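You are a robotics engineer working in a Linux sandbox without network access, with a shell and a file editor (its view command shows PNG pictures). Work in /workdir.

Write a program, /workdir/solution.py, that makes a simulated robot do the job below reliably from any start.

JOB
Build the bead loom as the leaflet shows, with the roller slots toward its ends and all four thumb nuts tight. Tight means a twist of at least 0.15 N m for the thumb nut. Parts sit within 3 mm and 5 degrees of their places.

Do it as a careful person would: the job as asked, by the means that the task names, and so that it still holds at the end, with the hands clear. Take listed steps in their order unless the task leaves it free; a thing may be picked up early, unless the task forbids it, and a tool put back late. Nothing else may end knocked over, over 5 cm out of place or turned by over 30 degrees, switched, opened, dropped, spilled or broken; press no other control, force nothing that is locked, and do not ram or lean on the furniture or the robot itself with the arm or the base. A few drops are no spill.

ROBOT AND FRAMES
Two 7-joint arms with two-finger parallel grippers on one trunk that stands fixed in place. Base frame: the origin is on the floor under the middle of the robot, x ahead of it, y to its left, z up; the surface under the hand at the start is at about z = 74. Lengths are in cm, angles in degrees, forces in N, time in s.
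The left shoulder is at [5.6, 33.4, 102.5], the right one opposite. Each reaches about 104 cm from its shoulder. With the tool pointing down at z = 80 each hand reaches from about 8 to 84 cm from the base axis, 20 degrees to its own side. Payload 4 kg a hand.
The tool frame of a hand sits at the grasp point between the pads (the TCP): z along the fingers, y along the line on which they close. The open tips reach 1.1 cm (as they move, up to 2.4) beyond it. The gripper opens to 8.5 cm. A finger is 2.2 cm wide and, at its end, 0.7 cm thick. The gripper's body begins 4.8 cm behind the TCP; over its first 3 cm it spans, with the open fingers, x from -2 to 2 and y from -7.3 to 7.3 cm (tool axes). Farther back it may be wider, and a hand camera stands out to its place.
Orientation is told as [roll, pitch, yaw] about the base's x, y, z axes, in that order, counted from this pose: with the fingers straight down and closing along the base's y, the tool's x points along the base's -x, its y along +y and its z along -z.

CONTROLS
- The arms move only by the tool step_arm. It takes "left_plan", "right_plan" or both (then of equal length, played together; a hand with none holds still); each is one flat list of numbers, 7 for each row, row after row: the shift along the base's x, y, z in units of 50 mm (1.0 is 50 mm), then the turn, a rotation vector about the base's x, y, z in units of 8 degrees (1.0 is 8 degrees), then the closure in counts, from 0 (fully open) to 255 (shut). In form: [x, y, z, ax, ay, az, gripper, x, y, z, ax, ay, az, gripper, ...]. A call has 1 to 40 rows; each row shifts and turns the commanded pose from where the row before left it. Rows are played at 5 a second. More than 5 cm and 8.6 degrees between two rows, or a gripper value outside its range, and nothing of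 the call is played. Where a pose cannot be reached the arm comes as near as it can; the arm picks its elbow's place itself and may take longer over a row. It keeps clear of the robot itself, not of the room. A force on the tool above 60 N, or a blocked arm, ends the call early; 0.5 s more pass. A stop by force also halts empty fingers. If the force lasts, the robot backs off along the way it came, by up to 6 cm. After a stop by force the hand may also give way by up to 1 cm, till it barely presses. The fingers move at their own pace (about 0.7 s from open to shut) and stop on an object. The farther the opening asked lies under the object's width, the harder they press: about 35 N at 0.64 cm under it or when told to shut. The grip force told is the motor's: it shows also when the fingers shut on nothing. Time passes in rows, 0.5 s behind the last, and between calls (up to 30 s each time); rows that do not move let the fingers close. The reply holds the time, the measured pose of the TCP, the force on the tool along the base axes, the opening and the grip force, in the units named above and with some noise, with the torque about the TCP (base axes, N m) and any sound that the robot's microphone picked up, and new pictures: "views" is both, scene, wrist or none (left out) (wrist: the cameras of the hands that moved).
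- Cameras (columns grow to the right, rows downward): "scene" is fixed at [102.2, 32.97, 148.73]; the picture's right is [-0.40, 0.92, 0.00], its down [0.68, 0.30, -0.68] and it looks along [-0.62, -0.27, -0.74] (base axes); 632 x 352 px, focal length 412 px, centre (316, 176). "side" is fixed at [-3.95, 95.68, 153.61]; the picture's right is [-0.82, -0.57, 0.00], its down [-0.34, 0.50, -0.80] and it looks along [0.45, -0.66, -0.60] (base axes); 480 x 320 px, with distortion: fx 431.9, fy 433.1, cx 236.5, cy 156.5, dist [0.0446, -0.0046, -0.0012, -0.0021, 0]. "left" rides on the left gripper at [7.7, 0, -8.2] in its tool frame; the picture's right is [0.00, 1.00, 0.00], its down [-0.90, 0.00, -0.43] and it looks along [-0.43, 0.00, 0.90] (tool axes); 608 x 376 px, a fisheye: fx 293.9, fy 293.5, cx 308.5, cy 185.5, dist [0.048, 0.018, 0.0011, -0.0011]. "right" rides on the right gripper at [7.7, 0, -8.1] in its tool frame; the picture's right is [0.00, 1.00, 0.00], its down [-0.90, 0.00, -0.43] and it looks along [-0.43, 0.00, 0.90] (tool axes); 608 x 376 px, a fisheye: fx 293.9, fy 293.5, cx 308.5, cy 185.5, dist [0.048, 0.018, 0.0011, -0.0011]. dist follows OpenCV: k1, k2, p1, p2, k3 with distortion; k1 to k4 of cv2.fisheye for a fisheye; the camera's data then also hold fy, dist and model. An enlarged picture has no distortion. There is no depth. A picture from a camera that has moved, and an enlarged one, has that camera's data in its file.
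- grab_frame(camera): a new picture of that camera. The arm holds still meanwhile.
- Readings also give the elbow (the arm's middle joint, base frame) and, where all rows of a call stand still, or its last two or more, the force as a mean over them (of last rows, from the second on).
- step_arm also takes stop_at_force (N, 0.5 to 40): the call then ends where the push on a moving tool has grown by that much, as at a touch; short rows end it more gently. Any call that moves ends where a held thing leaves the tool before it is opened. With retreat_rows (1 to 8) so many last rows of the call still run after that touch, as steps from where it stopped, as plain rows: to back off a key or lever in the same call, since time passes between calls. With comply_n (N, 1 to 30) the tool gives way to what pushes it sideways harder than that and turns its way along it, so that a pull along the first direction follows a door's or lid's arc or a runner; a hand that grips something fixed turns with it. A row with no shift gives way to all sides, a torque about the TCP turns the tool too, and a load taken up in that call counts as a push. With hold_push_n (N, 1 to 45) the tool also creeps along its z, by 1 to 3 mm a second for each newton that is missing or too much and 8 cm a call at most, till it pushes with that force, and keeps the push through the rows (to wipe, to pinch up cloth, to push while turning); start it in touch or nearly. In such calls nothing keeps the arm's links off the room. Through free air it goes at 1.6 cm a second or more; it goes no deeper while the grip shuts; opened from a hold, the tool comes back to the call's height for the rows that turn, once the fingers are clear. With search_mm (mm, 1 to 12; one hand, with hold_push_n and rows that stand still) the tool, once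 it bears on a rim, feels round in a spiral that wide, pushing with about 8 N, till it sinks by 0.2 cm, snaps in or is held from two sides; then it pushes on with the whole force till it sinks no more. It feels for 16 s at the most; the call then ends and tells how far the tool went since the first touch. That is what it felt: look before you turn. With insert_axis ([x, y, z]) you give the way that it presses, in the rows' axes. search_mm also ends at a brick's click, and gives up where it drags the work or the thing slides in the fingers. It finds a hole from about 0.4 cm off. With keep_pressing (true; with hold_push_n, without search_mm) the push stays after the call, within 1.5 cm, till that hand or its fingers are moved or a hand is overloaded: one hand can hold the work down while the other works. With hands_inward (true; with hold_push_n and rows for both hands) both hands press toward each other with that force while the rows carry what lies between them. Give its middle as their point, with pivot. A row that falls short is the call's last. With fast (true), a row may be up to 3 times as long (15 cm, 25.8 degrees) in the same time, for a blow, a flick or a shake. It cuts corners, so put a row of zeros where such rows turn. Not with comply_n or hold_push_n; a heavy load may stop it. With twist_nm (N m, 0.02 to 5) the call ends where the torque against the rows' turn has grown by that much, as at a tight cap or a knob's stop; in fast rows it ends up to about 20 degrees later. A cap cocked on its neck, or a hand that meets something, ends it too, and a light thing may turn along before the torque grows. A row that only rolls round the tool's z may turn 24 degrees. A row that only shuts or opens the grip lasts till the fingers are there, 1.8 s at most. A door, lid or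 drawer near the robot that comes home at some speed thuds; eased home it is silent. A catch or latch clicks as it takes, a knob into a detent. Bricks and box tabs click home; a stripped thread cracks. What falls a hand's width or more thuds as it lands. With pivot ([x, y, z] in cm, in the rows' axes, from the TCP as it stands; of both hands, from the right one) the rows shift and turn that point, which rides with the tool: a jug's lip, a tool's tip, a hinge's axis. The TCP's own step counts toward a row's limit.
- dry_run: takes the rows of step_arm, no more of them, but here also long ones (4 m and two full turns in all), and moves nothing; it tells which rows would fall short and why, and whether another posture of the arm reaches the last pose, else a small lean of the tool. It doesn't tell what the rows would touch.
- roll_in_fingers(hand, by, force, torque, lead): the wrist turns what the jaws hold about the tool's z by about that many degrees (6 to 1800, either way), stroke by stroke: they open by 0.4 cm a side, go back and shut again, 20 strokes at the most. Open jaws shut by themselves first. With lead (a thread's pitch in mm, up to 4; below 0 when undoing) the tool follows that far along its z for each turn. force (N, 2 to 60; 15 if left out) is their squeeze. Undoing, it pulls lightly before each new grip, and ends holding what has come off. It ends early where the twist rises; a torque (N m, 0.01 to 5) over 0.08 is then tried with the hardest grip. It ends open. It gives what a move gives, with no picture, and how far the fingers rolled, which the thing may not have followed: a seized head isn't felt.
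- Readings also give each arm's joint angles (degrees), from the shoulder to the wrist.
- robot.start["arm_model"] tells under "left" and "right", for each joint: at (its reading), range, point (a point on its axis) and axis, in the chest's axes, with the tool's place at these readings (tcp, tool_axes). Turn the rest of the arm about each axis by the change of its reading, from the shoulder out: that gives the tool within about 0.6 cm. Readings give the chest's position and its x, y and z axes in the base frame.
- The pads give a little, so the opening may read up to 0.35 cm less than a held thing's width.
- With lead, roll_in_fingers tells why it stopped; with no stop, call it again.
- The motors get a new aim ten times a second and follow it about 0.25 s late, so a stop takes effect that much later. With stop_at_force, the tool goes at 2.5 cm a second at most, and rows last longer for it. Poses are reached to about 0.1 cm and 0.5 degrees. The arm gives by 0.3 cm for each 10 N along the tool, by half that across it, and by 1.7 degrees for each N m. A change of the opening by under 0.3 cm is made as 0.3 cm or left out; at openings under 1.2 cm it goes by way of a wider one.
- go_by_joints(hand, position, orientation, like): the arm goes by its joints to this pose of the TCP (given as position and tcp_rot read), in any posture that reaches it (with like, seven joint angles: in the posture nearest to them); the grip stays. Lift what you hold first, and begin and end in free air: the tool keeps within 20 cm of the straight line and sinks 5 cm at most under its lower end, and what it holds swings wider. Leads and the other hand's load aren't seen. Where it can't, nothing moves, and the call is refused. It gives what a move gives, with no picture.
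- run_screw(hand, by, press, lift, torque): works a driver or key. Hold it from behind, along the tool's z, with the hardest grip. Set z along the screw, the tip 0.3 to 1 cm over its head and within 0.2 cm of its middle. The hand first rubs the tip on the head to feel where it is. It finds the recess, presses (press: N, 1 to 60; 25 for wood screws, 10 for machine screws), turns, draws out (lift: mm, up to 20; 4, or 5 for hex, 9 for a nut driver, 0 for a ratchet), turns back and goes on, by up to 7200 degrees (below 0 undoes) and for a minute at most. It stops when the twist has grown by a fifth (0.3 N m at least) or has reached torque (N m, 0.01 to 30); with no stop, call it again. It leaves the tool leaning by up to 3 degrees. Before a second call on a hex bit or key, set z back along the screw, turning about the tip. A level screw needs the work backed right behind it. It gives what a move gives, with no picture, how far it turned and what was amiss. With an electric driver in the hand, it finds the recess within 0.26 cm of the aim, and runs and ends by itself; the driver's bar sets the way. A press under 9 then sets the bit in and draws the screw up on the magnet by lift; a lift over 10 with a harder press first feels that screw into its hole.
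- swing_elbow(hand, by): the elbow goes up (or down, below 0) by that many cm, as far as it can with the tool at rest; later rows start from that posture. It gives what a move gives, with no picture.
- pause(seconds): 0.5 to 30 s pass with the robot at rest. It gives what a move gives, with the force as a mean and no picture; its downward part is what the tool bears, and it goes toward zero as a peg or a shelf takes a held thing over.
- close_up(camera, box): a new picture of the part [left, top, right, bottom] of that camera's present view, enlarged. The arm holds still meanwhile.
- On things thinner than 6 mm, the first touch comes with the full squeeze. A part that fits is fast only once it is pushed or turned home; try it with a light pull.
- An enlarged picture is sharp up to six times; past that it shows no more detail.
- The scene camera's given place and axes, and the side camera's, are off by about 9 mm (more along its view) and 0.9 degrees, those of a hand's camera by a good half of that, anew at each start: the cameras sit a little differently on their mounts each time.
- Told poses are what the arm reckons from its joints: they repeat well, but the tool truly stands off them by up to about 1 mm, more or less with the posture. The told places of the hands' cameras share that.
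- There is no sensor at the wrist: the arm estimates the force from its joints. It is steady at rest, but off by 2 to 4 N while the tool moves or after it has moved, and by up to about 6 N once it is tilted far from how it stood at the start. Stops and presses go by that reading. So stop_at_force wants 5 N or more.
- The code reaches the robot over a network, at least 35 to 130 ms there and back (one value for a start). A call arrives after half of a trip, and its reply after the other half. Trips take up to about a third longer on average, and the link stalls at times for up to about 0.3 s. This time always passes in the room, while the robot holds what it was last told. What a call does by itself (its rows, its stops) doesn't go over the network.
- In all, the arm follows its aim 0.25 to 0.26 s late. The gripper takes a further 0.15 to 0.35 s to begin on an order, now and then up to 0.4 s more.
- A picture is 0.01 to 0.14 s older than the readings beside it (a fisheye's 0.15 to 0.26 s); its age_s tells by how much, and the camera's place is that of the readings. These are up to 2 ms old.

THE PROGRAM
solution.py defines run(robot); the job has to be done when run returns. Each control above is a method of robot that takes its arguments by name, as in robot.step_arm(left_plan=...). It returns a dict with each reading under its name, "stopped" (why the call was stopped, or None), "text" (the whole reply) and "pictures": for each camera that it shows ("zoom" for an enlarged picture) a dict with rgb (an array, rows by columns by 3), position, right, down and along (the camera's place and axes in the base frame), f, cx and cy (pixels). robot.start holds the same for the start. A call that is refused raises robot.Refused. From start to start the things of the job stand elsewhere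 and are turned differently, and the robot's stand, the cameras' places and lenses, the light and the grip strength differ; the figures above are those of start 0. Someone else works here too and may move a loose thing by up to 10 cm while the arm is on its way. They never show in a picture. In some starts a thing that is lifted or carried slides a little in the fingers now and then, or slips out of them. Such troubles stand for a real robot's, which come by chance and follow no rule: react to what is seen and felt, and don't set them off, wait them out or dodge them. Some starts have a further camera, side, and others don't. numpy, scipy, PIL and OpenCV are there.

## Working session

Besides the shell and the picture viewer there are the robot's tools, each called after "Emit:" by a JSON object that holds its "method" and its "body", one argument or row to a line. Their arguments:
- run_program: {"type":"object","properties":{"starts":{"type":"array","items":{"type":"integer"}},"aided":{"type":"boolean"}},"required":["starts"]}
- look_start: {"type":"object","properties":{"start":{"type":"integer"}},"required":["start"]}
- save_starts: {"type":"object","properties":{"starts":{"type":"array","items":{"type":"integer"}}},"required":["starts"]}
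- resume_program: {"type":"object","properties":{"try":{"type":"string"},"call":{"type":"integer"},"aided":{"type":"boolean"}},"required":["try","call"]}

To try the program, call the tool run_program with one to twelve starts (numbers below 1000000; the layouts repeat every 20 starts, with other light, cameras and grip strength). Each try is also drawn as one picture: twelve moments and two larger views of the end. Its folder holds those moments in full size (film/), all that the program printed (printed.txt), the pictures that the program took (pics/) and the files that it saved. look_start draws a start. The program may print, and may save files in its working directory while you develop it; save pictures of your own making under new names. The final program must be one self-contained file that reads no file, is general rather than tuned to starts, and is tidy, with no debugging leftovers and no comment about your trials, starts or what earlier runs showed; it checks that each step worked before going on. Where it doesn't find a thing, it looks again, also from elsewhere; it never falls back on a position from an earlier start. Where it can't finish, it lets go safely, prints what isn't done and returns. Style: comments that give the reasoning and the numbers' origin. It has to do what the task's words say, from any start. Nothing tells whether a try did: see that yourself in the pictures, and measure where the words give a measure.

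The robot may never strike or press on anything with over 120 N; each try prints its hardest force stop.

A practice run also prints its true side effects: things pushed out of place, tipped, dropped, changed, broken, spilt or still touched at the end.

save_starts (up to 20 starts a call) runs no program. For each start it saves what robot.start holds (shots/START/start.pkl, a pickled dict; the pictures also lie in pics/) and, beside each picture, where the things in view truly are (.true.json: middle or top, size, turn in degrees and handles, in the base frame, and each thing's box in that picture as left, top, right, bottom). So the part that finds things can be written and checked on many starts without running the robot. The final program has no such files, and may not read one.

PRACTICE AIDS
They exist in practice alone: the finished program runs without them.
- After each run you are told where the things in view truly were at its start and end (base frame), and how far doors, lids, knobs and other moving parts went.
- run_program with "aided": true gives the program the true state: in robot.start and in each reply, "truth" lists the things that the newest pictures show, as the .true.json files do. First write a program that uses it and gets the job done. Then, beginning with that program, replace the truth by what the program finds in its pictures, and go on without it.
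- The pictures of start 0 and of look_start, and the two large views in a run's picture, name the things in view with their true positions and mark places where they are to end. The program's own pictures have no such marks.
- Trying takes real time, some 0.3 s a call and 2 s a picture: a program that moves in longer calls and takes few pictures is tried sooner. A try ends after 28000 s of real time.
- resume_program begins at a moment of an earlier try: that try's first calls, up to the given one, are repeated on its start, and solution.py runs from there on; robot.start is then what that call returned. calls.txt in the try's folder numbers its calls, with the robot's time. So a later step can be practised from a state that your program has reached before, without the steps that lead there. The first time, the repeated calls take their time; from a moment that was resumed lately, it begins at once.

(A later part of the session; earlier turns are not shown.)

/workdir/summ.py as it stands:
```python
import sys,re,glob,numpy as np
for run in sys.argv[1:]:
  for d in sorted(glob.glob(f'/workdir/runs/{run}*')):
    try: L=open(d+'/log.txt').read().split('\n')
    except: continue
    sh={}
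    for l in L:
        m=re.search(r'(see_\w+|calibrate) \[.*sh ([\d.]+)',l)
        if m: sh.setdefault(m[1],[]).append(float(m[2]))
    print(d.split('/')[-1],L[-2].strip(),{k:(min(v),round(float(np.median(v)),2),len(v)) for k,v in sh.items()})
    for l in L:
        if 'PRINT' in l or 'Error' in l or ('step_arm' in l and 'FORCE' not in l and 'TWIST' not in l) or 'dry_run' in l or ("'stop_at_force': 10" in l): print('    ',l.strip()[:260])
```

Emit:
{"method": "run_program", "body": {
  "starts": [0,2,3,4,6,7,8,10,11,12],
  "aided": true
}}

```text
start 0: the program ran to its end; ended at 1338 s after 681 calls; force stops 0; side effects: none; picture: runs/021_start0/film.png
truly, at the start (base frame, cm): loom base middle [59.2, 7.7, 75.0], turned 90.0 degrees; loom cheek middle [44.1, 31.5, 79.0], turned -98.0 degrees; loom cheek middle [49.6, 30.7, 79.0], turned -98.0 degrees; loom cheek middle [55.2, 29.9, 79.0], turned -98.0 degrees; loom cheek middle [60.7, 29.2, 79.0], turned -98.0 degrees; warp roller middle [61.8, -12.9, 75.8], turned -85.0 degrees; warp comb middle [40.7, 8.0, 74.9], turned -61.0 degrees; warp roller middle [54.4, -29.1, 75.2], turned -160.0 degrees; warp comb middle [44.7, -13.4, 74.9], turned 78.0 degrees; thumb nut middle [51.8, 38.8, 75.0], turned -146.0 degrees; thumb nut middle [69.4, 15.9, 75.0], turned 61.0 degrees; thumb nut middle [45.6, -4.4, 75.0], turned -65.0 degrees; thumb nut middle [69.1, 6.8, 75.0], turned 139.0 degrees; cheek rack middle [52.4, 30.3, 74.8], turned -98.0 degrees; roller rest middle [62.1, -15.9, 74.5], turned -85.0 degrees
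truly, at the end (base frame, cm): loom base middle [59.2, 7.7, 75.0], turned 90.0 degrees; loom cheek middle [63.1, -3.1, 79.3], turned -90.0 degrees; loom cheek middle [55.2, -3.1, 79.3], turned -90.0 degrees; loom cheek middle [55.2, 18.5, 79.3], turned 89.0 degrees; loom cheek middle [63.2, 18.5, 79.3], turned 90.0 degrees; warp roller middle [59.1, 20.2, 80.0], turned 90.0 degrees; warp comb middle [59.2, -1.6, 82.9], turned -89.0 degrees; warp roller middle [59.3, -4.7, 80.0], turned 91.0 degrees; warp comb middle [59.1, 16.9, 82.9], turned 91.0 degrees; thumb nut middle [55.2, -1.5, 84.1], turned 173.0 degrees; thumb nut middle [55.2, 16.9, 84.1], turned -49.0 degrees; thumb nut middle [63.1, -1.5, 84.1], turned 104.0 degrees; thumb nut middle [63.2, 16.9, 84.2], turned -138.0 degrees; cheek rack middle [52.4, 30.3, 74.8], turned -98.0 degrees
316 Trouble: a roller slipped out of the fingers.
1338 The loom is built and its four nuts are tight.

start 2: the program ran to its end; ended at 1508 s after 735 calls; force stops 0; side effects: none; picture: runs/021_start2/film.png
truly, at the start (base frame, cm): loom base middle [51.5, 9.0, 75.0], turned -90.0 degrees; loom cheek middle [48.2, 37.1, 79.0], turned -88.0 degrees; loom cheek middle [53.7, 37.3, 79.0], turned -88.0 degrees; loom cheek middle [59.3, 37.6, 79.0], turned -88.0 degrees; loom cheek middle [64.9, 37.8, 79.0], turned -88.0 degrees; warp roller middle [38.6, 7.3, 75.2], turned 157.0 degrees; warp comb middle [39.5, -5.6, 74.9], turned 21.0 degrees; warp roller middle [50.1, -31.1, 75.2], turned -127.0 degrees; warp comb middle [38.0, -23.5, 74.9], turned 86.0 degrees; thumb nut middle [31.3, 2.4, 75.0], turned 126.0 degrees; thumb nut middle [49.3, 28.1, 75.0], turned 139.0 degrees; thumb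 nut middle [39.5, 23.0, 75.0], turned 123.0 degrees; thumb nut middle [61.7, 7.8, 75.0], turned 39.0 degrees; roller rest middle [56.0, -19.0, 74.5], turned -99.0 degrees; cheek rack middle [56.5, 37.5, 74.8], turned -88.0 degrees; leaflet middle [76.2, 7.7, 87.3], turned -90.0 degrees
truly, at the end (base frame, cm): loom base middle [51.5, 9.0, 75.0], turned -90.0 degrees; loom cheek middle [55.5, 19.8, 79.3], turned 89.0 degrees; loom cheek middle [47.5, 19.8, 79.3], turned 90.0 degrees; loom cheek middle [47.4, -1.8, 79.3], turned -91.0 degrees; loom cheek middle [55.4, -1.8, 79.3], turned -91.0 degrees; warp roller middle [51.4, 21.3, 80.0], turned -89.0 degrees; warp comb middle [51.5, -0.3, 82.9], turned -90.0 degrees; warp roller middle [51.5, -3.3, 80.0], turned 90.0 degrees; warp comb middle [51.5, 18.3, 82.9], turned -90.0 degrees; thumb nut middle [55.5, -0.2, 84.1], turned 139.0 degrees; thumb nut middle [55.5, 18.2, 84.1], turned 16.0 degrees; thumb nut middle [47.5, -0.2, 84.1], turned 138.0 degrees; thumb nut middle [47.5, 18.2, 84.1], turned -106.0 degrees; cheek rack middle [56.5, 37.5, 74.8], turned -88.0 degrees; roller rest middle [56.0, -19.0, 74.5], turned -99.0 degrees
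468 Trouble: a comb does not sit in its place.
1508 The loom is built and its four nuts are tight.

start 3: the program ran to its end; ended at 1488 s after 739 calls; force stops 0; side effects: none; picture: runs/021_start3/film.png
truly, at the start (base frame, cm): loom base middle [46.5, 4.0, 75.0], turned -90.0 degrees; loom cheek middle [35.7, 33.4, 79.0], turned -86.0 degrees; loom cheek middle [41.3, 33.7, 79.0], turned -86.0 degrees; loom cheek middle [46.9, 34.1, 79.0], turned -86.0 degrees; loom cheek middle [52.5, 34.5, 79.0], turned -86.0 degrees; warp roller middle [55.7, -1.1, 75.2], turned -3.0 degrees; warp comb middle [31.8, -14.0, 74.9], turned -3.0 degrees; warp roller middle [48.2, -37.2, 75.2], turned -106.0 degrees; warp comb middle [33.2, -31.8, 74.9], turned 156.0 degrees; thumb nut middle [39.4, -15.8, 75.0], turned -101.0 degrees; thumb nut middle [34.5, 6.9, 75.0], turned 61.0 degrees; thumb nut middle [32.7, -4.4, 75.0], turned 37.0 degrees; thumb nut middle [26.8, -3.5, 75.0], turned -145.0 degrees; roller rest middle [52.0, -21.5, 74.5], turned -90.0 degrees; leaflet middle [69.7, 12.9, 87.3], turned -89.0 degrees; cheek rack middle [44.1, 33.9, 74.8], turned -86.0 degrees
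truly, at the end (base frame, cm): loom base middle [46.5, 4.0, 75.0], turned -90.0 degrees; loom cheek middle [50.5, 14.8, 79.3], turned 90.0 degrees; loom cheek middle [42.5, 14.8, 79.3], turned 89.0 degrees; loom cheek middle [42.5, -6.8, 79.3], turned -90.0 degrees; loom cheek middle [50.5, -6.8, 79.3], turned -91.0 degrees; warp roller middle [46.5, 16.5, 80.0], turned 91.0 degrees; warp comb middle [46.6, -5.3, 82.9], turned -90.0 degrees; warp roller middle [46.4, -8.4, 80.0], turned -90.0 degrees; warp comb middle [46.5, 13.2, 82.9], turned -90.0 degrees; thumb nut middle [50.5, -5.2, 84.1], turned -126.0 degrees; thumb nut middle [50.5, 13.2, 84.1], turned -131.0 degrees; thumb nut middle [42.4, 13.2, 84.1], turned -130.0 degrees; thumb nut middle [42.5, -5.2, 84.1], turned 124.0 degrees; cheek rack middle [44.1, 33.9, 74.8], turned -86.0 degrees; roller rest middle [52.0, -21.5, 74.5], turned -90.0 degrees; thread spool middle [75.0, 50.0, 76.2], turned 180.0 degrees
334 Trouble: a roller is not where it was seen.
451 Trouble: a roller slipped out of the fingers.
1488 The loom is built and its four nuts are tight.

start 4: the program ran to its end; ended at 1341 s after 707 calls; force stops 0; side effects: none; picture: runs/021_start4/film.png
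truly, at the start (base frame, cm): loom base middle [61.5, -1.0, 75.0], turned -90.0 degrees; loom cheek middle [51.6, 22.8, 79.0], turned -87.0 degrees; loom cheek middle [57.2, 23.2, 79.0], turned -87.0 degrees; loom cheek middle [62.8, 23.5, 79.0], turned -87.0 degrees; loom cheek middle [68.4, 23.8, 79.0], turned -87.0 degrees; warp roller middle [68.0, -17.7, 75.2], turned 86.0 degrees; warp comb middle [45.8, -21.0, 74.9], turned -110.0 degrees; warp roller middle [59.9, -38.9, 75.2], turned 98.0 degrees; warp comb middle [56.3, -27.3, 74.9], turned 9.0 degrees; thumb nut middle [59.7, 30.7, 75.0], turned -89.0 degrees; thumb nut middle [44.7, 7.3, 75.0], turned 160.0 degrees; thumb nut middle [48.2, -5.5, 75.0], turned -8.0 degrees; thumb nut middle [50.1, 2.6, 75.0], turned -111.0 degrees; cheek rack middle [60.0, 23.3, 74.8], turned -87.0 degrees; roller rest middle [67.0, -26.5, 74.5], turned -90.0 degrees
truly, at the end (base frame, cm): loom base middle [61.5, -1.0, 75.0], turned -90.0 degrees; loom cheek middle [65.5, -11.9, 79.3], turned -90.0 degrees; loom cheek middle [57.5, 9.8, 79.3], turned 90.0 degrees; loom cheek middle [57.5, -11.8, 79.3], turned -91.0 degrees; loom cheek middle [65.5, 9.8, 79.3], turned 89.0 degrees; warp roller middle [61.5, -13.4, 80.0], turned 89.0 degrees; warp comb middle [61.6, 8.2, 82.9], turned -90.0 degrees; warp roller middle [61.6, 11.4, 80.0], turned -90.0 degrees; warp comb middle [61.5, -10.3, 82.9], turned -91.0 degrees; thumb nut middle [65.5, 8.2, 84.1], turned -66.0 degrees; thumb nut middle [65.5, -10.3, 84.2], turned 103.0 degrees; thumb nut middle [57.5, -10.2, 84.1], turned -159.0 degrees; thumb nut middle [57.5, 8.2, 84.2], turned 37.0 degrees; cheek rack middle [60.0, 23.3, 74.8], turned -87.0 degrees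; roller rest middle [67.0, -26.5, 74.5], turned -90.0 degrees
1341 The loom is built and its four nuts are tight.

start 6: the program ran to its end; ended at 1264 s after 646 calls; force stops 0; side effects: none; picture: runs/021_start6/film.png
truly, at the start (base frame, cm): loom base middle [48.3, 0.6, 75.0], turned -88.0 degrees; loom cheek middle [34.3, 29.1, 79.0], turned -95.0 degrees; loom cheek middle [39.9, 28.6, 79.0], turned -95.0 degrees; loom cheek middle [45.5, 28.1, 79.0], turned -95.0 degrees; loom cheek middle [51.0, 27.6, 79.0], turned -95.0 degrees; warp roller middle [58.0, -2.0, 75.2], turned -2.0 degrees; warp comb middle [31.6, -8.7, 74.9], turned -116.0 degrees; warp roller middle [44.9, -22.7, 75.8], turned 4.0 degrees; warp comb middle [36.9, -33.7, 74.9], turned -135.0 degrees; thumb nut middle [29.8, -0.2, 75.0], turned -161.0 degrees; thumb nut middle [33.4, 11.2, 75.0], turned -164.0 degrees; thumb nut middle [49.9, -36.0, 75.0], turned 75.0 degrees; thumb nut middle [26.8, 5.9, 75.0], turned 148.0 degrees; leaflet middle [71.1, -1.3, 87.3], turned -90.0 degrees; roller rest middle [50.8, -23.8, 74.5], turned -103.0 degrees; cheek rack middle [42.7, 28.3, 74.8], turned -95.0 degrees
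truly, at the end (base frame, cm): loom base middle [47.8, 0.5, 75.0], turned -89.0 degrees; loom cheek middle [43.9, -10.3, 79.3], turned -90.0 degrees; loom cheek middle [51.9, -10.2, 79.3], turned -90.0 degrees; loom cheek middle [43.7, 11.3, 79.3], turned 90.0 degrees; loom cheek middle [51.7, 11.4, 79.3], turned 89.0 degrees; warp roller middle [47.8, 12.8, 80.0], turned 91.0 degrees; warp comb middle [48.0, -8.7, 82.9], turned 90.0 degrees; warp roller middle [48.1, -11.8, 80.0], turned -90.0 degrees; warp comb middle [47.8, 9.7, 82.9], turned -89.0 degrees; thumb nut middle [51.7, 9.8, 84.2], turned 41.0 degrees; thumb nut middle [43.7, 9.7, 84.2], turned -133.0 degrees; thumb nut middle [43.9, -8.7, 84.1], turned -164.0 degrees; thumb nut middle [51.9, -8.6, 84.1], turned -26.0 degrees; cheek rack middle [42.7, 28.3, 74.8], turned -95.0 degrees; roller rest middle [50.8, -23.8, 74.5], turned -103.0 degrees; thread spool middle [75.0, 45.0, 76.2], turned -180.0 degrees
1264 The loom is built and its four nuts are tight.

start 7: the program ran to its end; ended at 1551 s after 734 calls; force stops 0; side effects: none; picture: runs/021_start7/film.png
truly, at the start (base frame, cm): loom base middle [50.4, -2.8, 75.0], turned -90.0 degrees; loom cheek middle [48.0, 30.2, 79.0], turned -100.0 degrees; loom cheek middle [53.6, 29.3, 79.0], turned -100.0 degrees; loom cheek middle [59.1, 28.3, 79.0], turned -100.0 degrees; loom cheek middle [64.6, 27.4, 79.0], turned -100.0 degrees; warp roller middle [56.9, -39.7, 75.2], turned -112.0 degrees; warp comb middle [60.6, -5.9, 74.9], turned 171.0 degrees; warp roller middle [39.7, -36.2, 75.2], turned -164.0 degrees; warp comb middle [35.5, -3.2, 74.9], turned -100.0 degrees; thumb nut middle [34.4, 17.0, 75.0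], turned 144.0 degrees; thumb nut middle [33.0, 5.5, 75.0], turned 31.0 degrees; thumb nut middle [46.7, -25.6, 75.0], turned -95.0 degrees; thumb nut middle [37.4, -25.6, 75.0], turned 39.0 degrees; cheek rack middle [56.3, 28.8, 74.8], turned -100.0 degrees; roller rest middle [57.0, -26.5, 74.5], turned -90.0 degrees; thread spool middle [82.0, 39.0, 76.2], turned -180.0 degrees
truly, at the end (base frame, cm): loom base middle [49.6, -2.7, 75.0], turned -93.0 degrees; loom cheek middle [54.1, 7.8, 79.3], turned 86.0 degrees; loom cheek middle [46.2, 8.2, 79.3], turned 87.0 degrees; loom cheek middle [45.1, -13.3, 79.3], turned -94.0 degrees; loom cheek middle [53.1, -13.7, 79.3], turned -93.0 degrees; warp roller middle [49.1, -15.0, 80.0], turned -93.0 degrees; warp comb middle [50.1, 6.4, 82.9], turned -92.0 degrees; warp roller middle [50.4, 9.6, 80.0], turned 86.0 degrees; warp comb middle [49.3, -11.9, 82.9], turned 87.0 degrees; thumb nut middle [46.1, 6.6, 84.2], turned 165.0 degrees; thumb nut middle [54.0, 6.2, 84.1], turned -137.0 degrees; thumb nut middle [53.2, -12.1, 84.1], turned -55.0 degrees; thumb nut middle [45.2, -11.7, 84.1], turned 76.0 degrees; cheek rack middle [56.3, 28.8, 74.8], turned -100.0 degrees; roller rest middle [57.0, -26.5, 74.5], turned -90.0 degrees
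328 Trouble: a roller is not where it was seen.
564 Trouble: a comb does not sit in its place.
1551 The loom is built and its four nuts are tight.

start 8: the program ran to its end; ended at 1405 s after 721 calls; force stops 0; side effects: none; picture: runs/021_start8/film.png
truly, at the start (base frame, cm): loom base middle [45.3, 6.9, 75.0], turned 86.0 degrees; loom cheek middle [38.6, 35.6, 79.0], turned -76.0 degrees; loom cheek middle [44.0, 37.0, 79.0], turned -76.0 degrees; loom cheek middle [49.5, 38.4, 79.0], turned -76.0 degrees; loom cheek middle [54.9, 39.7, 79.0], turned -76.0 degrees; warp roller middle [52.9, -13.3, 75.8], turned -89.0 degrees; warp comb middle [36.5, -11.3, 74.9], turned -91.0 degrees; warp roller middle [61.4, -26.7, 75.2], turned 105.0 degrees; warp comb middle [37.2, -22.4, 74.9], turned -11.0 degrees; thumb nut middle [27.1, 23.4, 75.0], turned -85.0 degrees; thumb nut middle [32.5, 11.3, 75.0], turned -1.0 degrees; thumb nut middle [32.1, 4.1, 75.0], turned 67.0 degrees; thumb nut middle [27.4, -16.0, 75.0], turned -4.0 degrees; roller rest middle [53.0, -16.3, 74.5], turned -89.0 degrees; leaflet middle [71.6, 0.0, 87.3], turned -89.0 degrees; cheek rack middle [46.8, 37.7, 74.8], turned -76.0 degrees
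truly, at the end (base frame, cm): loom base middle [45.2, 6.9, 75.0], turned 86.0 degrees; loom cheek middle [50.0, 17.4, 79.3], turned 84.0 degrees; loom cheek middle [40.4, -3.5, 79.3], turned -95.0 degrees; loom cheek middle [48.3, -4.1, 79.3], turned -94.0 degrees; loom cheek middle [42.1, 18.0, 79.3], turned 85.0 degrees; warp roller middle [46.3, 19.3, 80.0], turned 86.0 degrees; warp comb middle [44.5, -2.3, 82.9], turned -94.0 degrees; warp roller middle [44.3, -5.4, 80.0], turned 86.0 degrees; warp comb middle [45.9, 16.2, 82.9], turned 86.0 degrees; thumb nut middle [49.9, 15.8, 84.1], turned 131.0 degrees; thumb nut middle [41.9, 16.4, 84.1], turned -172.0 degrees; thumb nut middle [40.6, -1.9, 84.1], turned 164.0 degrees; thumb nut middle [48.5, -2.5, 84.1], turned -21.0 degrees; cheek rack middle [46.8, 37.7, 74.8], turned -76.0 degrees; roller rest middle [53.0, -16.3, 74.5], turned -89.0 degrees; thread spool middle [75.0, 55.0, 76.2], turned -180.0 degrees
1404 The loom is built and its four nuts are tight.

start 10: the program ran to its end; ended at 1384 s after 694 calls; force stops 0; side effects: none; picture: runs/021_start10/film.png
truly, at the start (base frame, cm): loom base middle [39.3, 8.8, 75.0], turned -86.0 degrees; loom cheek middle [34.9, 34.2, 79.0], turned -81.0 degrees; loom cheek middle [40.4, 35.1, 79.0], turned -81.0 degrees; loom cheek middle [45.9, 35.9, 79.0], turned -81.0 degrees; loom cheek middle [51.5, 36.8, 79.0], turned -81.0 degrees; warp roller middle [38.5, -30.7, 75.2], turned -13.0 degrees; warp comb middle [32.9, -18.3, 74.9], turned -103.0 degrees; warp roller middle [50.8, -30.4, 75.2], turned 75.0 degrees; warp comb middle [23.3, -11.4, 74.9], turned 178.0 degrees; thumb nut middle [27.9, -6.1, 75.0], turned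 -126.0 degrees; thumb nut middle [51.2, -0.2, 75.0], turned 176.0 degrees; thumb nut middle [26.7, 26.1, 75.0], turned -92.0 degrees; thumb nut middle [28.5, 2.3, 75.0], turned -120.0 degrees; cheek rack middle [43.2, 35.5, 74.8], turned -81.0 degrees; leaflet middle [67.1, 12.8, 87.3], turned -91.0 degrees; thread spool middle [72.0, 49.0, 76.2], turned 180.0 degrees
truly, at the end (base frame, cm): loom base middle [39.3, 8.9, 75.0], turned -86.0 degrees; loom cheek middle [36.1, -2.2, 79.3], turned -87.0 degrees; loom cheek middle [34.6, 19.4, 79.3], turned 93.0 degrees; loom cheek middle [42.6, 19.9, 79.3], turned 94.0 degrees; loom cheek middle [44.0, -1.7, 79.3], turned -87.0 degrees; warp roller middle [38.6, 21.3, 80.0], turned 94.0 degrees; warp comb middle [40.0, -0.3, 82.9], turned 95.0 degrees; warp roller middle [40.2, -3.4, 80.0], turned -86.0 degrees; warp comb middle [38.7, 18.0, 82.9], turned -87.0 degrees; thumb nut middle [36.0, -0.6, 84.1], turned 4.0 degrees; thumb nut middle [42.7, 18.3, 84.1], turned -43.0 degrees; thumb nut middle [44.0, -0.1, 84.1], turned 85.0 degrees; thumb nut middle [34.7, 17.8, 84.1], turned 48.0 degrees; cheek rack middle [43.2, 35.5, 74.8], turned -81.0 degrees; thread spool middle [70.0, 55.0, 76.2], turned 180.0 degrees; thread spool middle [72.0, 49.0, 76.2], turned 180.0 degrees
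1384 The loom is built and its four nuts are tight.

start 11: the program ran to its end; ended at 1407 s after 695 calls; force stops 0; side effects: none; picture: runs/021_start11/film.png
truly, at the start (base frame, cm): loom base middle [58.3, -1.0, 75.0], turned 92.0 degrees; loom cheek middle [52.8, 20.5, 79.0], turned -87.0 degrees; loom cheek middle [58.4, 20.8, 79.0], turned -87.0 degrees; loom cheek middle [64.0, 21.0, 79.0], turned -87.0 degrees; loom cheek middle [69.6, 21.3, 79.0], turned -87.0 degrees; warp roller middle [54.6, -20.9, 75.2], turned 78.0 degrees; warp comb middle [39.4, -45.1, 74.9], turned 92.0 degrees; warp roller middle [39.9, -28.3, 75.2], turned 73.0 degrees; warp comb middle [43.2, -37.6, 74.9], turned 88.0 degrees; thumb nut middle [44.2, -10.9, 75.0], turned 50.0 degrees; thumb nut middle [37.6, 0.5, 75.0], turned 87.0 degrees; thumb nut middle [39.0, -20.8, 75.0], turned 133.0 degrees; thumb nut middle [43.2, 7.8, 75.0], turned -121.0 degrees; roller rest middle [57.0, -31.5, 74.5], turned -90.0 degrees; cheek rack middle [61.2, 20.9, 74.8], turned -87.0 degrees
truly, at the end (base frame, cm): loom base middle [58.2, -1.0, 75.0], turned 91.0 degrees; loom cheek middle [62.4, -11.8, 79.3], turned -89.0 degrees; loom cheek middle [54.0, 9.8, 79.3], turned 90.0 degrees; loom cheek middle [54.4, -11.8, 79.3], turned -90.0 degrees; loom cheek middle [62.0, 9.9, 79.3], turned 90.0 degrees; warp roller middle [58.4, -13.4, 80.0], turned 91.0 degrees; warp comb middle [58.0, 8.3, 82.9], turned -89.0 degrees; warp roller middle [57.9, 11.5, 80.0], turned -89.0 degrees; warp comb middle [58.5, -10.3, 82.9], turned 90.0 degrees; thumb nut middle [54.0, 8.2, 84.1], turned 171.0 degrees; thumb nut middle [54.4, -10.2, 84.1], turned -78.0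 degrees; thumb nut middle [62.0, 8.3, 84.1], turned 167.0 degrees; thumb nut middle [62.3, -10.2, 84.1], turned 70.0 degrees; roller rest middle [57.0, -31.5, 74.5], turned -90.0 degrees; cheek rack middle [61.2, 20.9, 74.8], turned -87.0 degrees
1407 The loom is built and its four nuts are tight.

start 12: the program ran to its end; ended at 1385 s after 717 calls; force stops 0; side effects: none; picture: runs/021_start12/film.png
truly, at the start (base frame, cm): loom base middle [46.0, -5.8, 75.0], turned -91.0 degrees; loom cheek middle [43.7, 21.7, 79.0], turned -79.0 degrees; loom cheek middle [49.2, 22.7, 79.0], turned -79.0 degrees; loom cheek middle [54.7, 23.8, 79.0], turned -79.0 degrees; loom cheek middle [60.2, 24.8, 79.0], turned -79.0 degrees; warp roller middle [49.8, -27.4, 75.8], turned -80.0 degrees; warp comb middle [33.8, -25.7, 74.9], turned -180.0 degrees; warp roller middle [34.9, -36.4, 75.2], turned 94.0 degrees; warp comb middle [48.9, -45.6, 74.9], turned 75.0 degrees; thumb nut middle [34.4, 18.9, 75.0], turned 139.0 degrees; thumb nut middle [30.5, -11.2, 75.0], turned 156.0 degrees; thumb nut middle [36.1, 1.8, 75.0], turned -83.0 degrees; thumb nut middle [55.6, 5.9, 75.0], turned -95.0 degrees; cheek rack middle [52.0, 23.2, 74.8], turned -79.0 degrees; roller rest middle [50.4, -30.4, 74.5], turned -80.0 degrees; leaflet middle [71.6, -14.8, 87.3], turned -93.0 degrees
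truly, at the end (base frame, cm): loom base middle [45.8, -5.8, 75.0], turned -90.0 degrees; loom cheek middle [49.9, -16.6, 79.3], turned -90.0 degrees; loom cheek middle [41.9, 5.0, 79.3], turned 89.0 degrees; loom cheek middle [41.8, -16.5, 79.3], turned -91.0 degrees; loom cheek middle [49.9, 5.1, 79.3], turned 90.0 degrees; warp roller middle [45.9, -18.1, 80.0], turned -90.0 degrees; warp comb middle [45.9, 3.4, 82.9], turned -89.0 degrees; warp roller middle [46.0, 6.5, 80.0], turned -90.0 degrees; warp comb middle [45.9, -15.1, 82.9], turned -90.0 degrees; thumb nut middle [49.9, 3.5, 84.1], turned -66.0 degrees; thumb nut middle [41.9, -14.9, 84.1], turned 139.0 degrees; thumb nut middle [49.9, -15.0, 84.2], turned -120.0 degrees; thumb nut middle [41.8, 3.4, 84.1], turned 58.0 degrees; roller rest middle [50.4, -30.4, 74.5], turned -80.0 degrees; cheek rack middle [52.0, 23.2, 74.8], turned -79.0 degrees; thread spool middle [75.0, 40.0, 76.2], turned 180.0 degrees
911 Trouble: a thumb nut is not where it was seen.
1385 The loom is built and its four nuts are tight.
```

```bash
cd /workdir && python3 summ.py 021 | cut -c1-330; ls runs/021_start7 | grep -v '^d[0-9]' | head -30
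```

```text
021_start0 1338 #681 real 1548 {'calibrate': (0.8, 1.0, 8), 'see_part': (0.82, 0.93, 26), 'see_load': (0.84, 0.89, 29), 'see_loom': (0.64, 0.86, 77), 'see_seated': (0.79, 0.93, 48)}
     316 #159     step_arm {} ['stopped in row 5 (right hand): the held thing left the tool'] [54.57, -28.95, 79.18] [1.7, -1.6, 0.1] 0.0
     316 #159 PRINT Trouble: a roller slipped out of the fingers.
     1338 #681 PRINT The loom is built and its four nuts are tight.
021_start10 1384 #694 real 1567 {'calibrate': (0.98, 1.0, 8), 'see_part': (0.89, 0.96, 26), 'see_load': (0.81, 0.91, 26), 'see_loom': (0.76, 0.9, 76), 'see_seated': (0.8, 0.88, 51)}
     1384 #694 PRINT The loom is built and its four nuts are tight.
021_start11 1407 #695 real 1577 {'calibrate': (0.98, 1.0, 8), 'see_part': (0.9, 0.95, 24), 'see_load': (0.85, 0.91, 25), 'see_loom': (0.72, 0.88, 80), 'see_seated': (0.88, 0.95, 55)}
     1407 #695 PRINT The loom is built and its four nuts are tight.
021_start12 1385 #717 real 1554 {'calibrate': (0.98, 0.99, 8), 'see_part': (0.1, 0.93, 25), 'see_load': (0.82, 0.9, 25), 'see_loom': (0.68, 0.86, 80), 'see_seated': (0.85, 0.9, 55)}
     911 #489 PRINT Trouble: a thumb nut is not where it was seen.
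     1385 #717 PRINT The loom is built and its four nuts are tight.
021_start2 1508 #735 real 1649 {'calibrate': (0.86, 0.99, 8), 'see_part': (0.85, 0.95, 28), 'see_load': (0.8, 0.91, 27), 'see_loom': (0.67, 0.86, 79), 'see_seated': (0.87, 0.96, 53)}
     468 #237 PRINT Trouble: a comb does not sit in its place.
     1508 #735 PRINT The loom is built and its four nuts are tight.
021_start3 1488 #739 real 1719 {'calibrate': (0.99, 1.0, 8), 'see_part': (0.06, 0.93, 28), 'see_load': (0.8, 0.89, 25), 'see_loom': (0.66, 0.84, 79), 'see_seated': (0.77, 0.89, 54)}
     334 #154 PRINT Trouble: a roller is not where it was seen.
     451 #205     step_arm {} ['stopped in row 11 (left hand): the held thing left the tool'] [48.08, 13.55, 88.03] [0.9, -0.7, 0.3] 0.0
     451 #205 PRINT Trouble: a roller slipped out of the fingers.
     1488 #739 PRINT The loom is built and its four nuts are tight.
021_start4 1341 #707 real 1532 {'calibrate': (0.89, 0.99, 8), 'see_part': (0.89, 0.95, 24), 'see_load': (0.87, 0.92, 26), 'see_loom': (0.72, 0.86, 82), 'see_seated': (0.89, 0.96, 56)}
     1341 #707 PRINT The loom is built and its four nuts are tight.
021_start6 1264 #646 real 1599 {'calibrate': (0.98, 0.99, 8), 'see_part': (0.86, 0.94, 24), 'see_load': (0.81, 0.93, 24), 'see_loom': (0.76, 0.89, 73), 'see_seated': (0.86, 0.92, 49)}
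     1264 #646 PRINT The loom is built and its four nuts are tight.
021_start7 1551 #734 real 1951 {'calibrate': (0.99, 0.99, 8), 'see_part': (0.15, 0.93, 30), 'see_load': (0.74, 0.89, 28), 'see_loom': (0.71, 0.87, 77), 'see_seated': (0.81, 0.93, 50)}
     328 #150 PRINT Trouble: a roller is not where it was seen.
     564 #255 PRINT Trouble: a comb does not sit in its place.
     1551 #734 PRINT The loom is built and its four nuts are tight.
021_start8 1404 #721 real 1610 {'calibrate': (0.98, 0.99, 8), 'see_part': (0.86, 0.95, 24), 'see_load': (0.8, 0.89, 25), 'see_loom': (0.7, 0.84, 83), 'see_seated': (0.8, 0.91, 58)}
     1404 #721 PRINT The loom is built and its four nuts are tight.
calls.txt
film
film.png
insp0163.pkl
insp0267.pkl
insp0294.pkl
joints.txt
log.txt
pics
printed.txt
solution.py
stock0045.pkl
stock0157.pkl
stock0261.pkl
```

```bash
cd /workdir && grep -n -B22 -A32 "comb does not sit" runs/021_start7/log.txt | cut -c1-220
```

```text
144-   514 #225    see_loom [ 0.06 -0.07 -0.08  0.09 -0.13  0.13] sh 0.94 n 405 d064
145-   518 #228    see_load [ 0.01  0.   -0.01  0.07 -0.07  0.03] sh 0.95 n 221 d065
146-   518 #228    see_loom [ 0.01  0.01 -0.01  0.11 -0.12  0.06] sh 0.95 n 417 d066
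147-   527 #232 finish comb@[9.2 0. ] right
148-   527 #232 see_seated right comb@[9.2 0. ]
149-   527 #233    see_loom [ 0.02  0.   -0.08  0.05 -0.13 -0.07] sh 0.90 n 588 d067
150-   527 #233    see_seated [-0.01  0.01 -0.08  0.19 -0.44  0.35] sh 0.97 n 274 d068
151-   527 #233   seated [-0.01  0.01 -0.08  0.19 -0.44  0.35]
152-   527 #235 take right comb [35.56 -3.16 74.47]>[ 50.47 -11.97  82.04] cost 0.5 lean 5/0 wind 251/36 open 3.2 
153-   534 #238    see_part [ 0.02 -0.04  0.11 -1.94  0.65 -0.08] sh 0.95 n 259 d069
154-   534 #238       part [35.54 -3.12 74.58] tilt 2.9
155-   539 #241    see_part [-0.    0.02 -0.12 -2.07 -0.96 -0.04] sh 0.92 n 279 d070
156-   539 #241       part [35.54 -3.17 74.46] tilt 0.8
157-   544 #244 insert right comb [35.54 -3.17 74.46]>[ 50.47 -11.97  82.04] cost 0.5 lean 1/0 wind 246/36 open 3.2 comb@[-9.2  0. ]
158-   551 #247    see_load [ 0.02  0.01 -0.03 -0.07 -0.53 -0.01] sh 0.96 n 219 d071
159-   551 #247    see_loom [-0.05  0.   -0.03  0.08  0.09  0.18] sh 0.94 n 401 d072
160-   555 #250    see_load [ 0.   -0.   -0.01 -0.05  0.02 -0.02] sh 0.96 n 221 d073
161-   555 #250    see_loom [ 0.02  0.01 -0.02  0.1   0.08  0.  ] sh 0.93 n 414 d074
162-   564 #254 finish comb@[-9.2  0. ] right
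163-   564 #254 see_seated right comb@[-9.2  0. ]
164-   564 #255    see_loom [-0.    0.01 -0.03  0.17  0.13 -0.05] sh 0.93 n 583 d075
165-   564 #255    see_seated [ 0.03  0.03 -0.29 -0.13 -1.63  0.15] sh 0.90 n 269 d076
166:   564 #255 PRINT Trouble: a comb does not sit in its place.
167-   564 #255 look_round [ 50.49 -11.98  82.03]
168-   575 #261 take_stock 20s base [50.43 -2.8  73.99  0.    0.   90.59] table [ 29. -59.] [89. 57.] 73.99 missing []
169-   575 #261     new comb [ 50.48 -11.93  82.65] yaw 1 up [ 0.   -0.03 -1.  ] ?
170-   575 #261       TRUE warp comb [50.4, 6.4, 82.9] -89.0 [2.0, 10.6, 1.8]
171-   575 #261       TRUE warp comb [50.5, -11.9, 82.9] 91.0 [2.0, 10.6, 1.8]
172-   602 #267 inspect comb [ 50.48 -11.93  82.65] yaw 1 up [ 0.   -0.03 -1.  ] ?
173-   602 #267     is 212s comb [ 50.45 -11.95  82.44] yaw -179 up [ 0.01  0.04 -1.  ] sh 0.69 d079
174-   637 #270 take left comb [ 50.45 -11.95  82.44]>[ 36.5  -12.    79.29] cost 8.3 lean 39/50 wind 299/158 open 3.2 
175-   645 #272    see_part [ 0.02 -0.02  0.01  1.23 -2.31  0.01] sh 0.92 n 243 d080
176-   645 #272       part [ 50.45 -11.98  82.43] tilt 178.2
177-   651 #275    see_part [-0.03 -0.03 -0.03  0.56  1.03  0.21] sh 0.88 n 240 d081
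178-   651 #275       part [ 50.47 -12.01  82.45] tilt 179.4
179-   655 #278 set_down left comb [ 50.47 -12.01  82.45]>[ 36.5  -12.    79.29] cost 8.3 lean 41/50 wind 304/158 open 3.2
180-   668 #282    see_load [ 0.05  0.01 -0.13  0.02  2.83  0.26] sh 0.97 n 124 d082
181-   673 #284     step_arm {'stop_at_force': 7} ['stopped in row 16 (left hand): FORCE'] [35.9, -12.09, 80.53] [0.0, -0.1, 2.2] 2.0
182-   691 #294 inspect comb [ 37.   -12.    79.29] yaw 117 up [1. 0. 0.] ?
183-   691 #294     is 18s comb [ 37.08 -11.92  79.3 ] yaw 114 up [-1. -0.  0.] sh 0.91 d085
184-   707 #297 take left comb [ 37.08 -11.92  79.3 ]>[ 50.52 -12.    82.04] cost 8.3 lean 45/45 wind 151/314 open 3.2 
185-   712 #300    see_part [ 0.05  0.14 -0.25  2.5  -2.14  0.25] sh 0.99 n 252 d086
186-   712 #300       part [ 37.33 -12.04  79.26] tilt 87.8
187-   718 #303    see_part [-0.05 -0.1   0.2  -5.14  0.96 -0.1 ] sh 0.95 n 231 d087
188-   718 #303       part [ 37.14 -11.98  79.32] tilt 88.8
189-   722 #306 insert left comb [ 37.14 -11.98  79.32]>[ 50.52 -12.    82.04] cost 8.3 lean 44/45 wind 148/314 open 3.2 comb@[-9.2  0. ]
190-   734 #310    see_load [-0.03 -0.01  0.06  0.11  2.15  0.27] sh 0.74 n 140 d088
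191-   734 #310    see_loom [-0.09  0.02 -0.02  0.02  0.   -0.07] sh 0.81 n 176 d089
192-   742 #313    see_load [-0.11  0.    0.43  0.11  3.48  0.32] sh 0.79 n 142 d090
193-   742 #313    see_loom [ 0.    0.01 -0.05  0.03  0.01  0.01] sh 0.85 n 216 d091
194-   750 #315     step_arm {'stop_at_force': 9} ['stopped in row 7 (left hand): FORCE'] [48.91, -12.09, 85.53] [1.6, 0.3, 2.0] 2.0
195-   751 #317    see_load [-0.13  0.01  0.4   0.09  2.11  0.29] sh 0.77 n 142 d092
196-   751 #317    see_loom [-0.   -0.01 -0.04  0.02 -0.02  0.03] sh 0.88 n 209 d093
197-   763 #321 finish comb@[-9.2  0. ] left
198-   763 #321 see_seated left comb@[-9.2  0. ]
```

```bash
cd /workdir && grep -n -B16 -A26 "comb does not sit" runs/021_start2/log.txt | cut -c1-220
```

```text
135-   426 #215    see_seated [-0.01 -0.02  0.    0.16 -0.73  0.28] sh 0.95 n 282 d063
136-   426 #215   seated [-0.01 -0.02  0.    0.16 -0.73  0.28]
137-   426 #217 take right comb [39.47 -5.52 74.39]>[51.46 -0.23 82.1 ] cost 1.5 lean 6/5 wind 308/43 open 3.2 
138-   438 #220    see_part [-0.03 -0.04  0.03 -1.28 -0.11 -0.03] sh 0.99 n 233 d064
139-   438 #220       part [39.5  -5.53 74.42] tilt 1.3
140-   442 #223    see_part [ 0.01 -0.01  0.08 -0.97 -0.35 -0.  ] sh 0.99 n 243 d065
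141-   442 #223       part [39.51 -5.52 74.5 ] tilt 0.4
142-   447 #226 insert right comb [39.51 -5.52 74.5 ]>[51.46 -0.23 82.1 ] cost 1.5 lean 5/5 wind 310/43 open 3.2 comb@[-9.2  0. ]
143-   456 #229    see_load [ 0.    0.    0.1  -0.11  0.38  0.03] sh 0.97 n 210 d066
144-   456 #229    see_loom [ 0.04 -0.04  0.01  0.08  0.03  0.31] sh 0.93 n 285 d067
145-   460 #232    see_load [ 0.   -0.    0.   -0.06  0.01 -0.02] sh 0.97 n 206 d068
146-   460 #232    see_loom [0.03 0.02 0.04 0.07 0.01 0.04] sh 0.92 n 308 d069
147-   468 #236 finish comb@[-9.2  0. ] right
148-   468 #236 see_seated right comb@[-9.2  0. ]
149-   468 #237    see_loom [-0.04  0.02 -0.01  0.15  0.08 -0.05] sh 0.90 n 500 d070
150-   468 #237    see_seated [-0.05  0.07 -0.26 -0.27 -2.07 -0.13] sh 0.93 n 262 d071
151:   468 #237 PRINT Trouble: a comb does not sit in its place.
152-   468 #237 look_round [51.52 -0.2  82.1 ]
153-   478 #243 take_stock 101s base [51.51  8.97 74.05  0.    0.   90.1 ] table [ 29. -50.] [89. 67.] 74.05 missing []
154-   478 #243     new comb [51.44 -0.15 82.56] yaw 0 up [0.   0.01 1.  ] ?
155-   478 #243       TRUE warp comb [51.4, -0.1, 82.9] -90.0 [2.0, 10.6, 1.8]
156-   478 #243       TRUE warp comb [51.6, 18.2, 82.9] -90.0 [2.0, 10.6, 1.8]
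157-   517 #249 inspect comb [51.44 -0.15 82.56] yaw 0 up [0.   0.01 1.  ] ?
158-   517 #249     is 52s comb [51.44 -0.13 82.74] yaw -180 up [-0.01 -0.01 -1.  ] sh 0.85 d074
159-   544 #252 take left comb [51.44 -0.13 82.74]>[ 35.5  -16.    79.35] cost 8.4 lean 46/45 wind 159/326 open 3.2 
160-   548 #254    see_part [-0.02 -0.01  0.09  0.07  1.02 -0.04] sh 0.97 n 273 d075
161-   548 #254       part [51.46 -0.14 82.65] tilt 179.1
162-   553 #257    see_part [-0.12 -0.02  0.04 -0.79 -0.23 -0.05] sh 0.95 n 187 d076
163-   553 #257       part [51.58 -0.15 82.61] tilt 180.0
164-   558 #260 set_down left comb [51.58 -0.15 82.61]>[ 35.5  -16.    79.35] cost 8.4 lean 45/45 wind 156/326 open 3.2
165-   570 #264    see_load [-0.11  0.   -0.06  0.   -0.04 -0.39] sh 0.80 n 111 d077
166-   579 #266     step_arm {'stop_at_force': 7} ['stopped in row 16 (left hand): FORCE'] [34.63, -16.14, 80.55] [-0.2, 0.5, 3.3] 1.99
167-   599 #276 inspect comb [ 36.   -16.    79.35] yaw 117 up [1. 0. 0.] ?
168-   599 #276     is 18s comb [ 36.03 -16.01  79.29] yaw -35 up [-1.  0. -0.] sh 0.81 d080
169-   615 #279 take left comb [ 36.03 -16.01  79.29]>[51.53 -0.23 82.1 ] cost 8.3 lean 45/45 wind 326/156 open 3.2 
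170-   624 #282    see_part [ 0.32  0.   -0.12 -0.43 -0.4   0.01] sh 0.95 n 290 d081
171-   624 #282       part [ 36.15 -16.01  78.97] tilt 89.7
172-   630 #285    see_part [-0.18  0.12  0.14  1.4   0.32  0.92] sh 0.92 n 161 d082
173-   630 #285       part [ 36.01 -16.13  79.15] tilt 90.0
174-   634 #288 insert left comb [ 36.01 -16.13  79.15]>[51.53 -0.23 82.1 ] cost 8.3 lean 45/45 wind 328/156 open 3.2 comb@[-9.2  0. ]
175-   646 #292    see_load [-0.03 -0.02  0.01 -0.23 -0.74 -0.36] sh 0.95 n 105 d083
176-   646 #292    see_loom [ 0.02 -0.04 -0.04  0.02 -0.07 -0.14] sh 0.94 n 356 d084
177-   650 #295    see_load [-0.06 -0.02 -0.05 -0.27  0.76 -0.18] sh 0.96 n 100 d085
```

```bash
cd /workdir && cat mont.py; python3 mont.py 2 700 runs/021_start7/d076* runs/021_start2/d071* runs/021_start7/d078* runs/021_start2/d073*
```

```text
import cv2,sys,numpy as np
def mont(ims,cols,size=None,names=None):
    out=[]
    for i,im in enumerate(ims):
        if size: 
            s=size/max(im.shape[:2]); im=cv2.resize(im,None,fx=s,fy=s,interpolation=cv2.INTER_AREA if s<1 else cv2.INTER_CUBIC)
        out.append(im.copy())
    H=max(i.shape[0] for i in out); W=max(i.shape[1] for i in out)
    out=[cv2.copyMakeBorder(i,0,H-i.shape[0],0,W-i.shape[1],cv2.BORDER_CONSTANT) for i in out]
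    if names:
        for im,n in zip(out,names): cv2.putText(im,str(n),(4,16),0,0.5,(0,255,255),1)
    while len(out)%cols: out.append(np.zeros_like(out[0]))
    return np.vstack([np.hstack(out[i:i+cols]) for i in range(0,len(out),cols)])
if __name__=='__main__':
    cols=int(sys.argv[1]); size=int(sys.argv[2]); fs=sys.argv[3:]
    cv2.imwrite('/workdir/tmp/m.png',mont([cv2.imread(f) for f in fs],cols,size or None,[f.split('/')[-1] for f in fs]))
```

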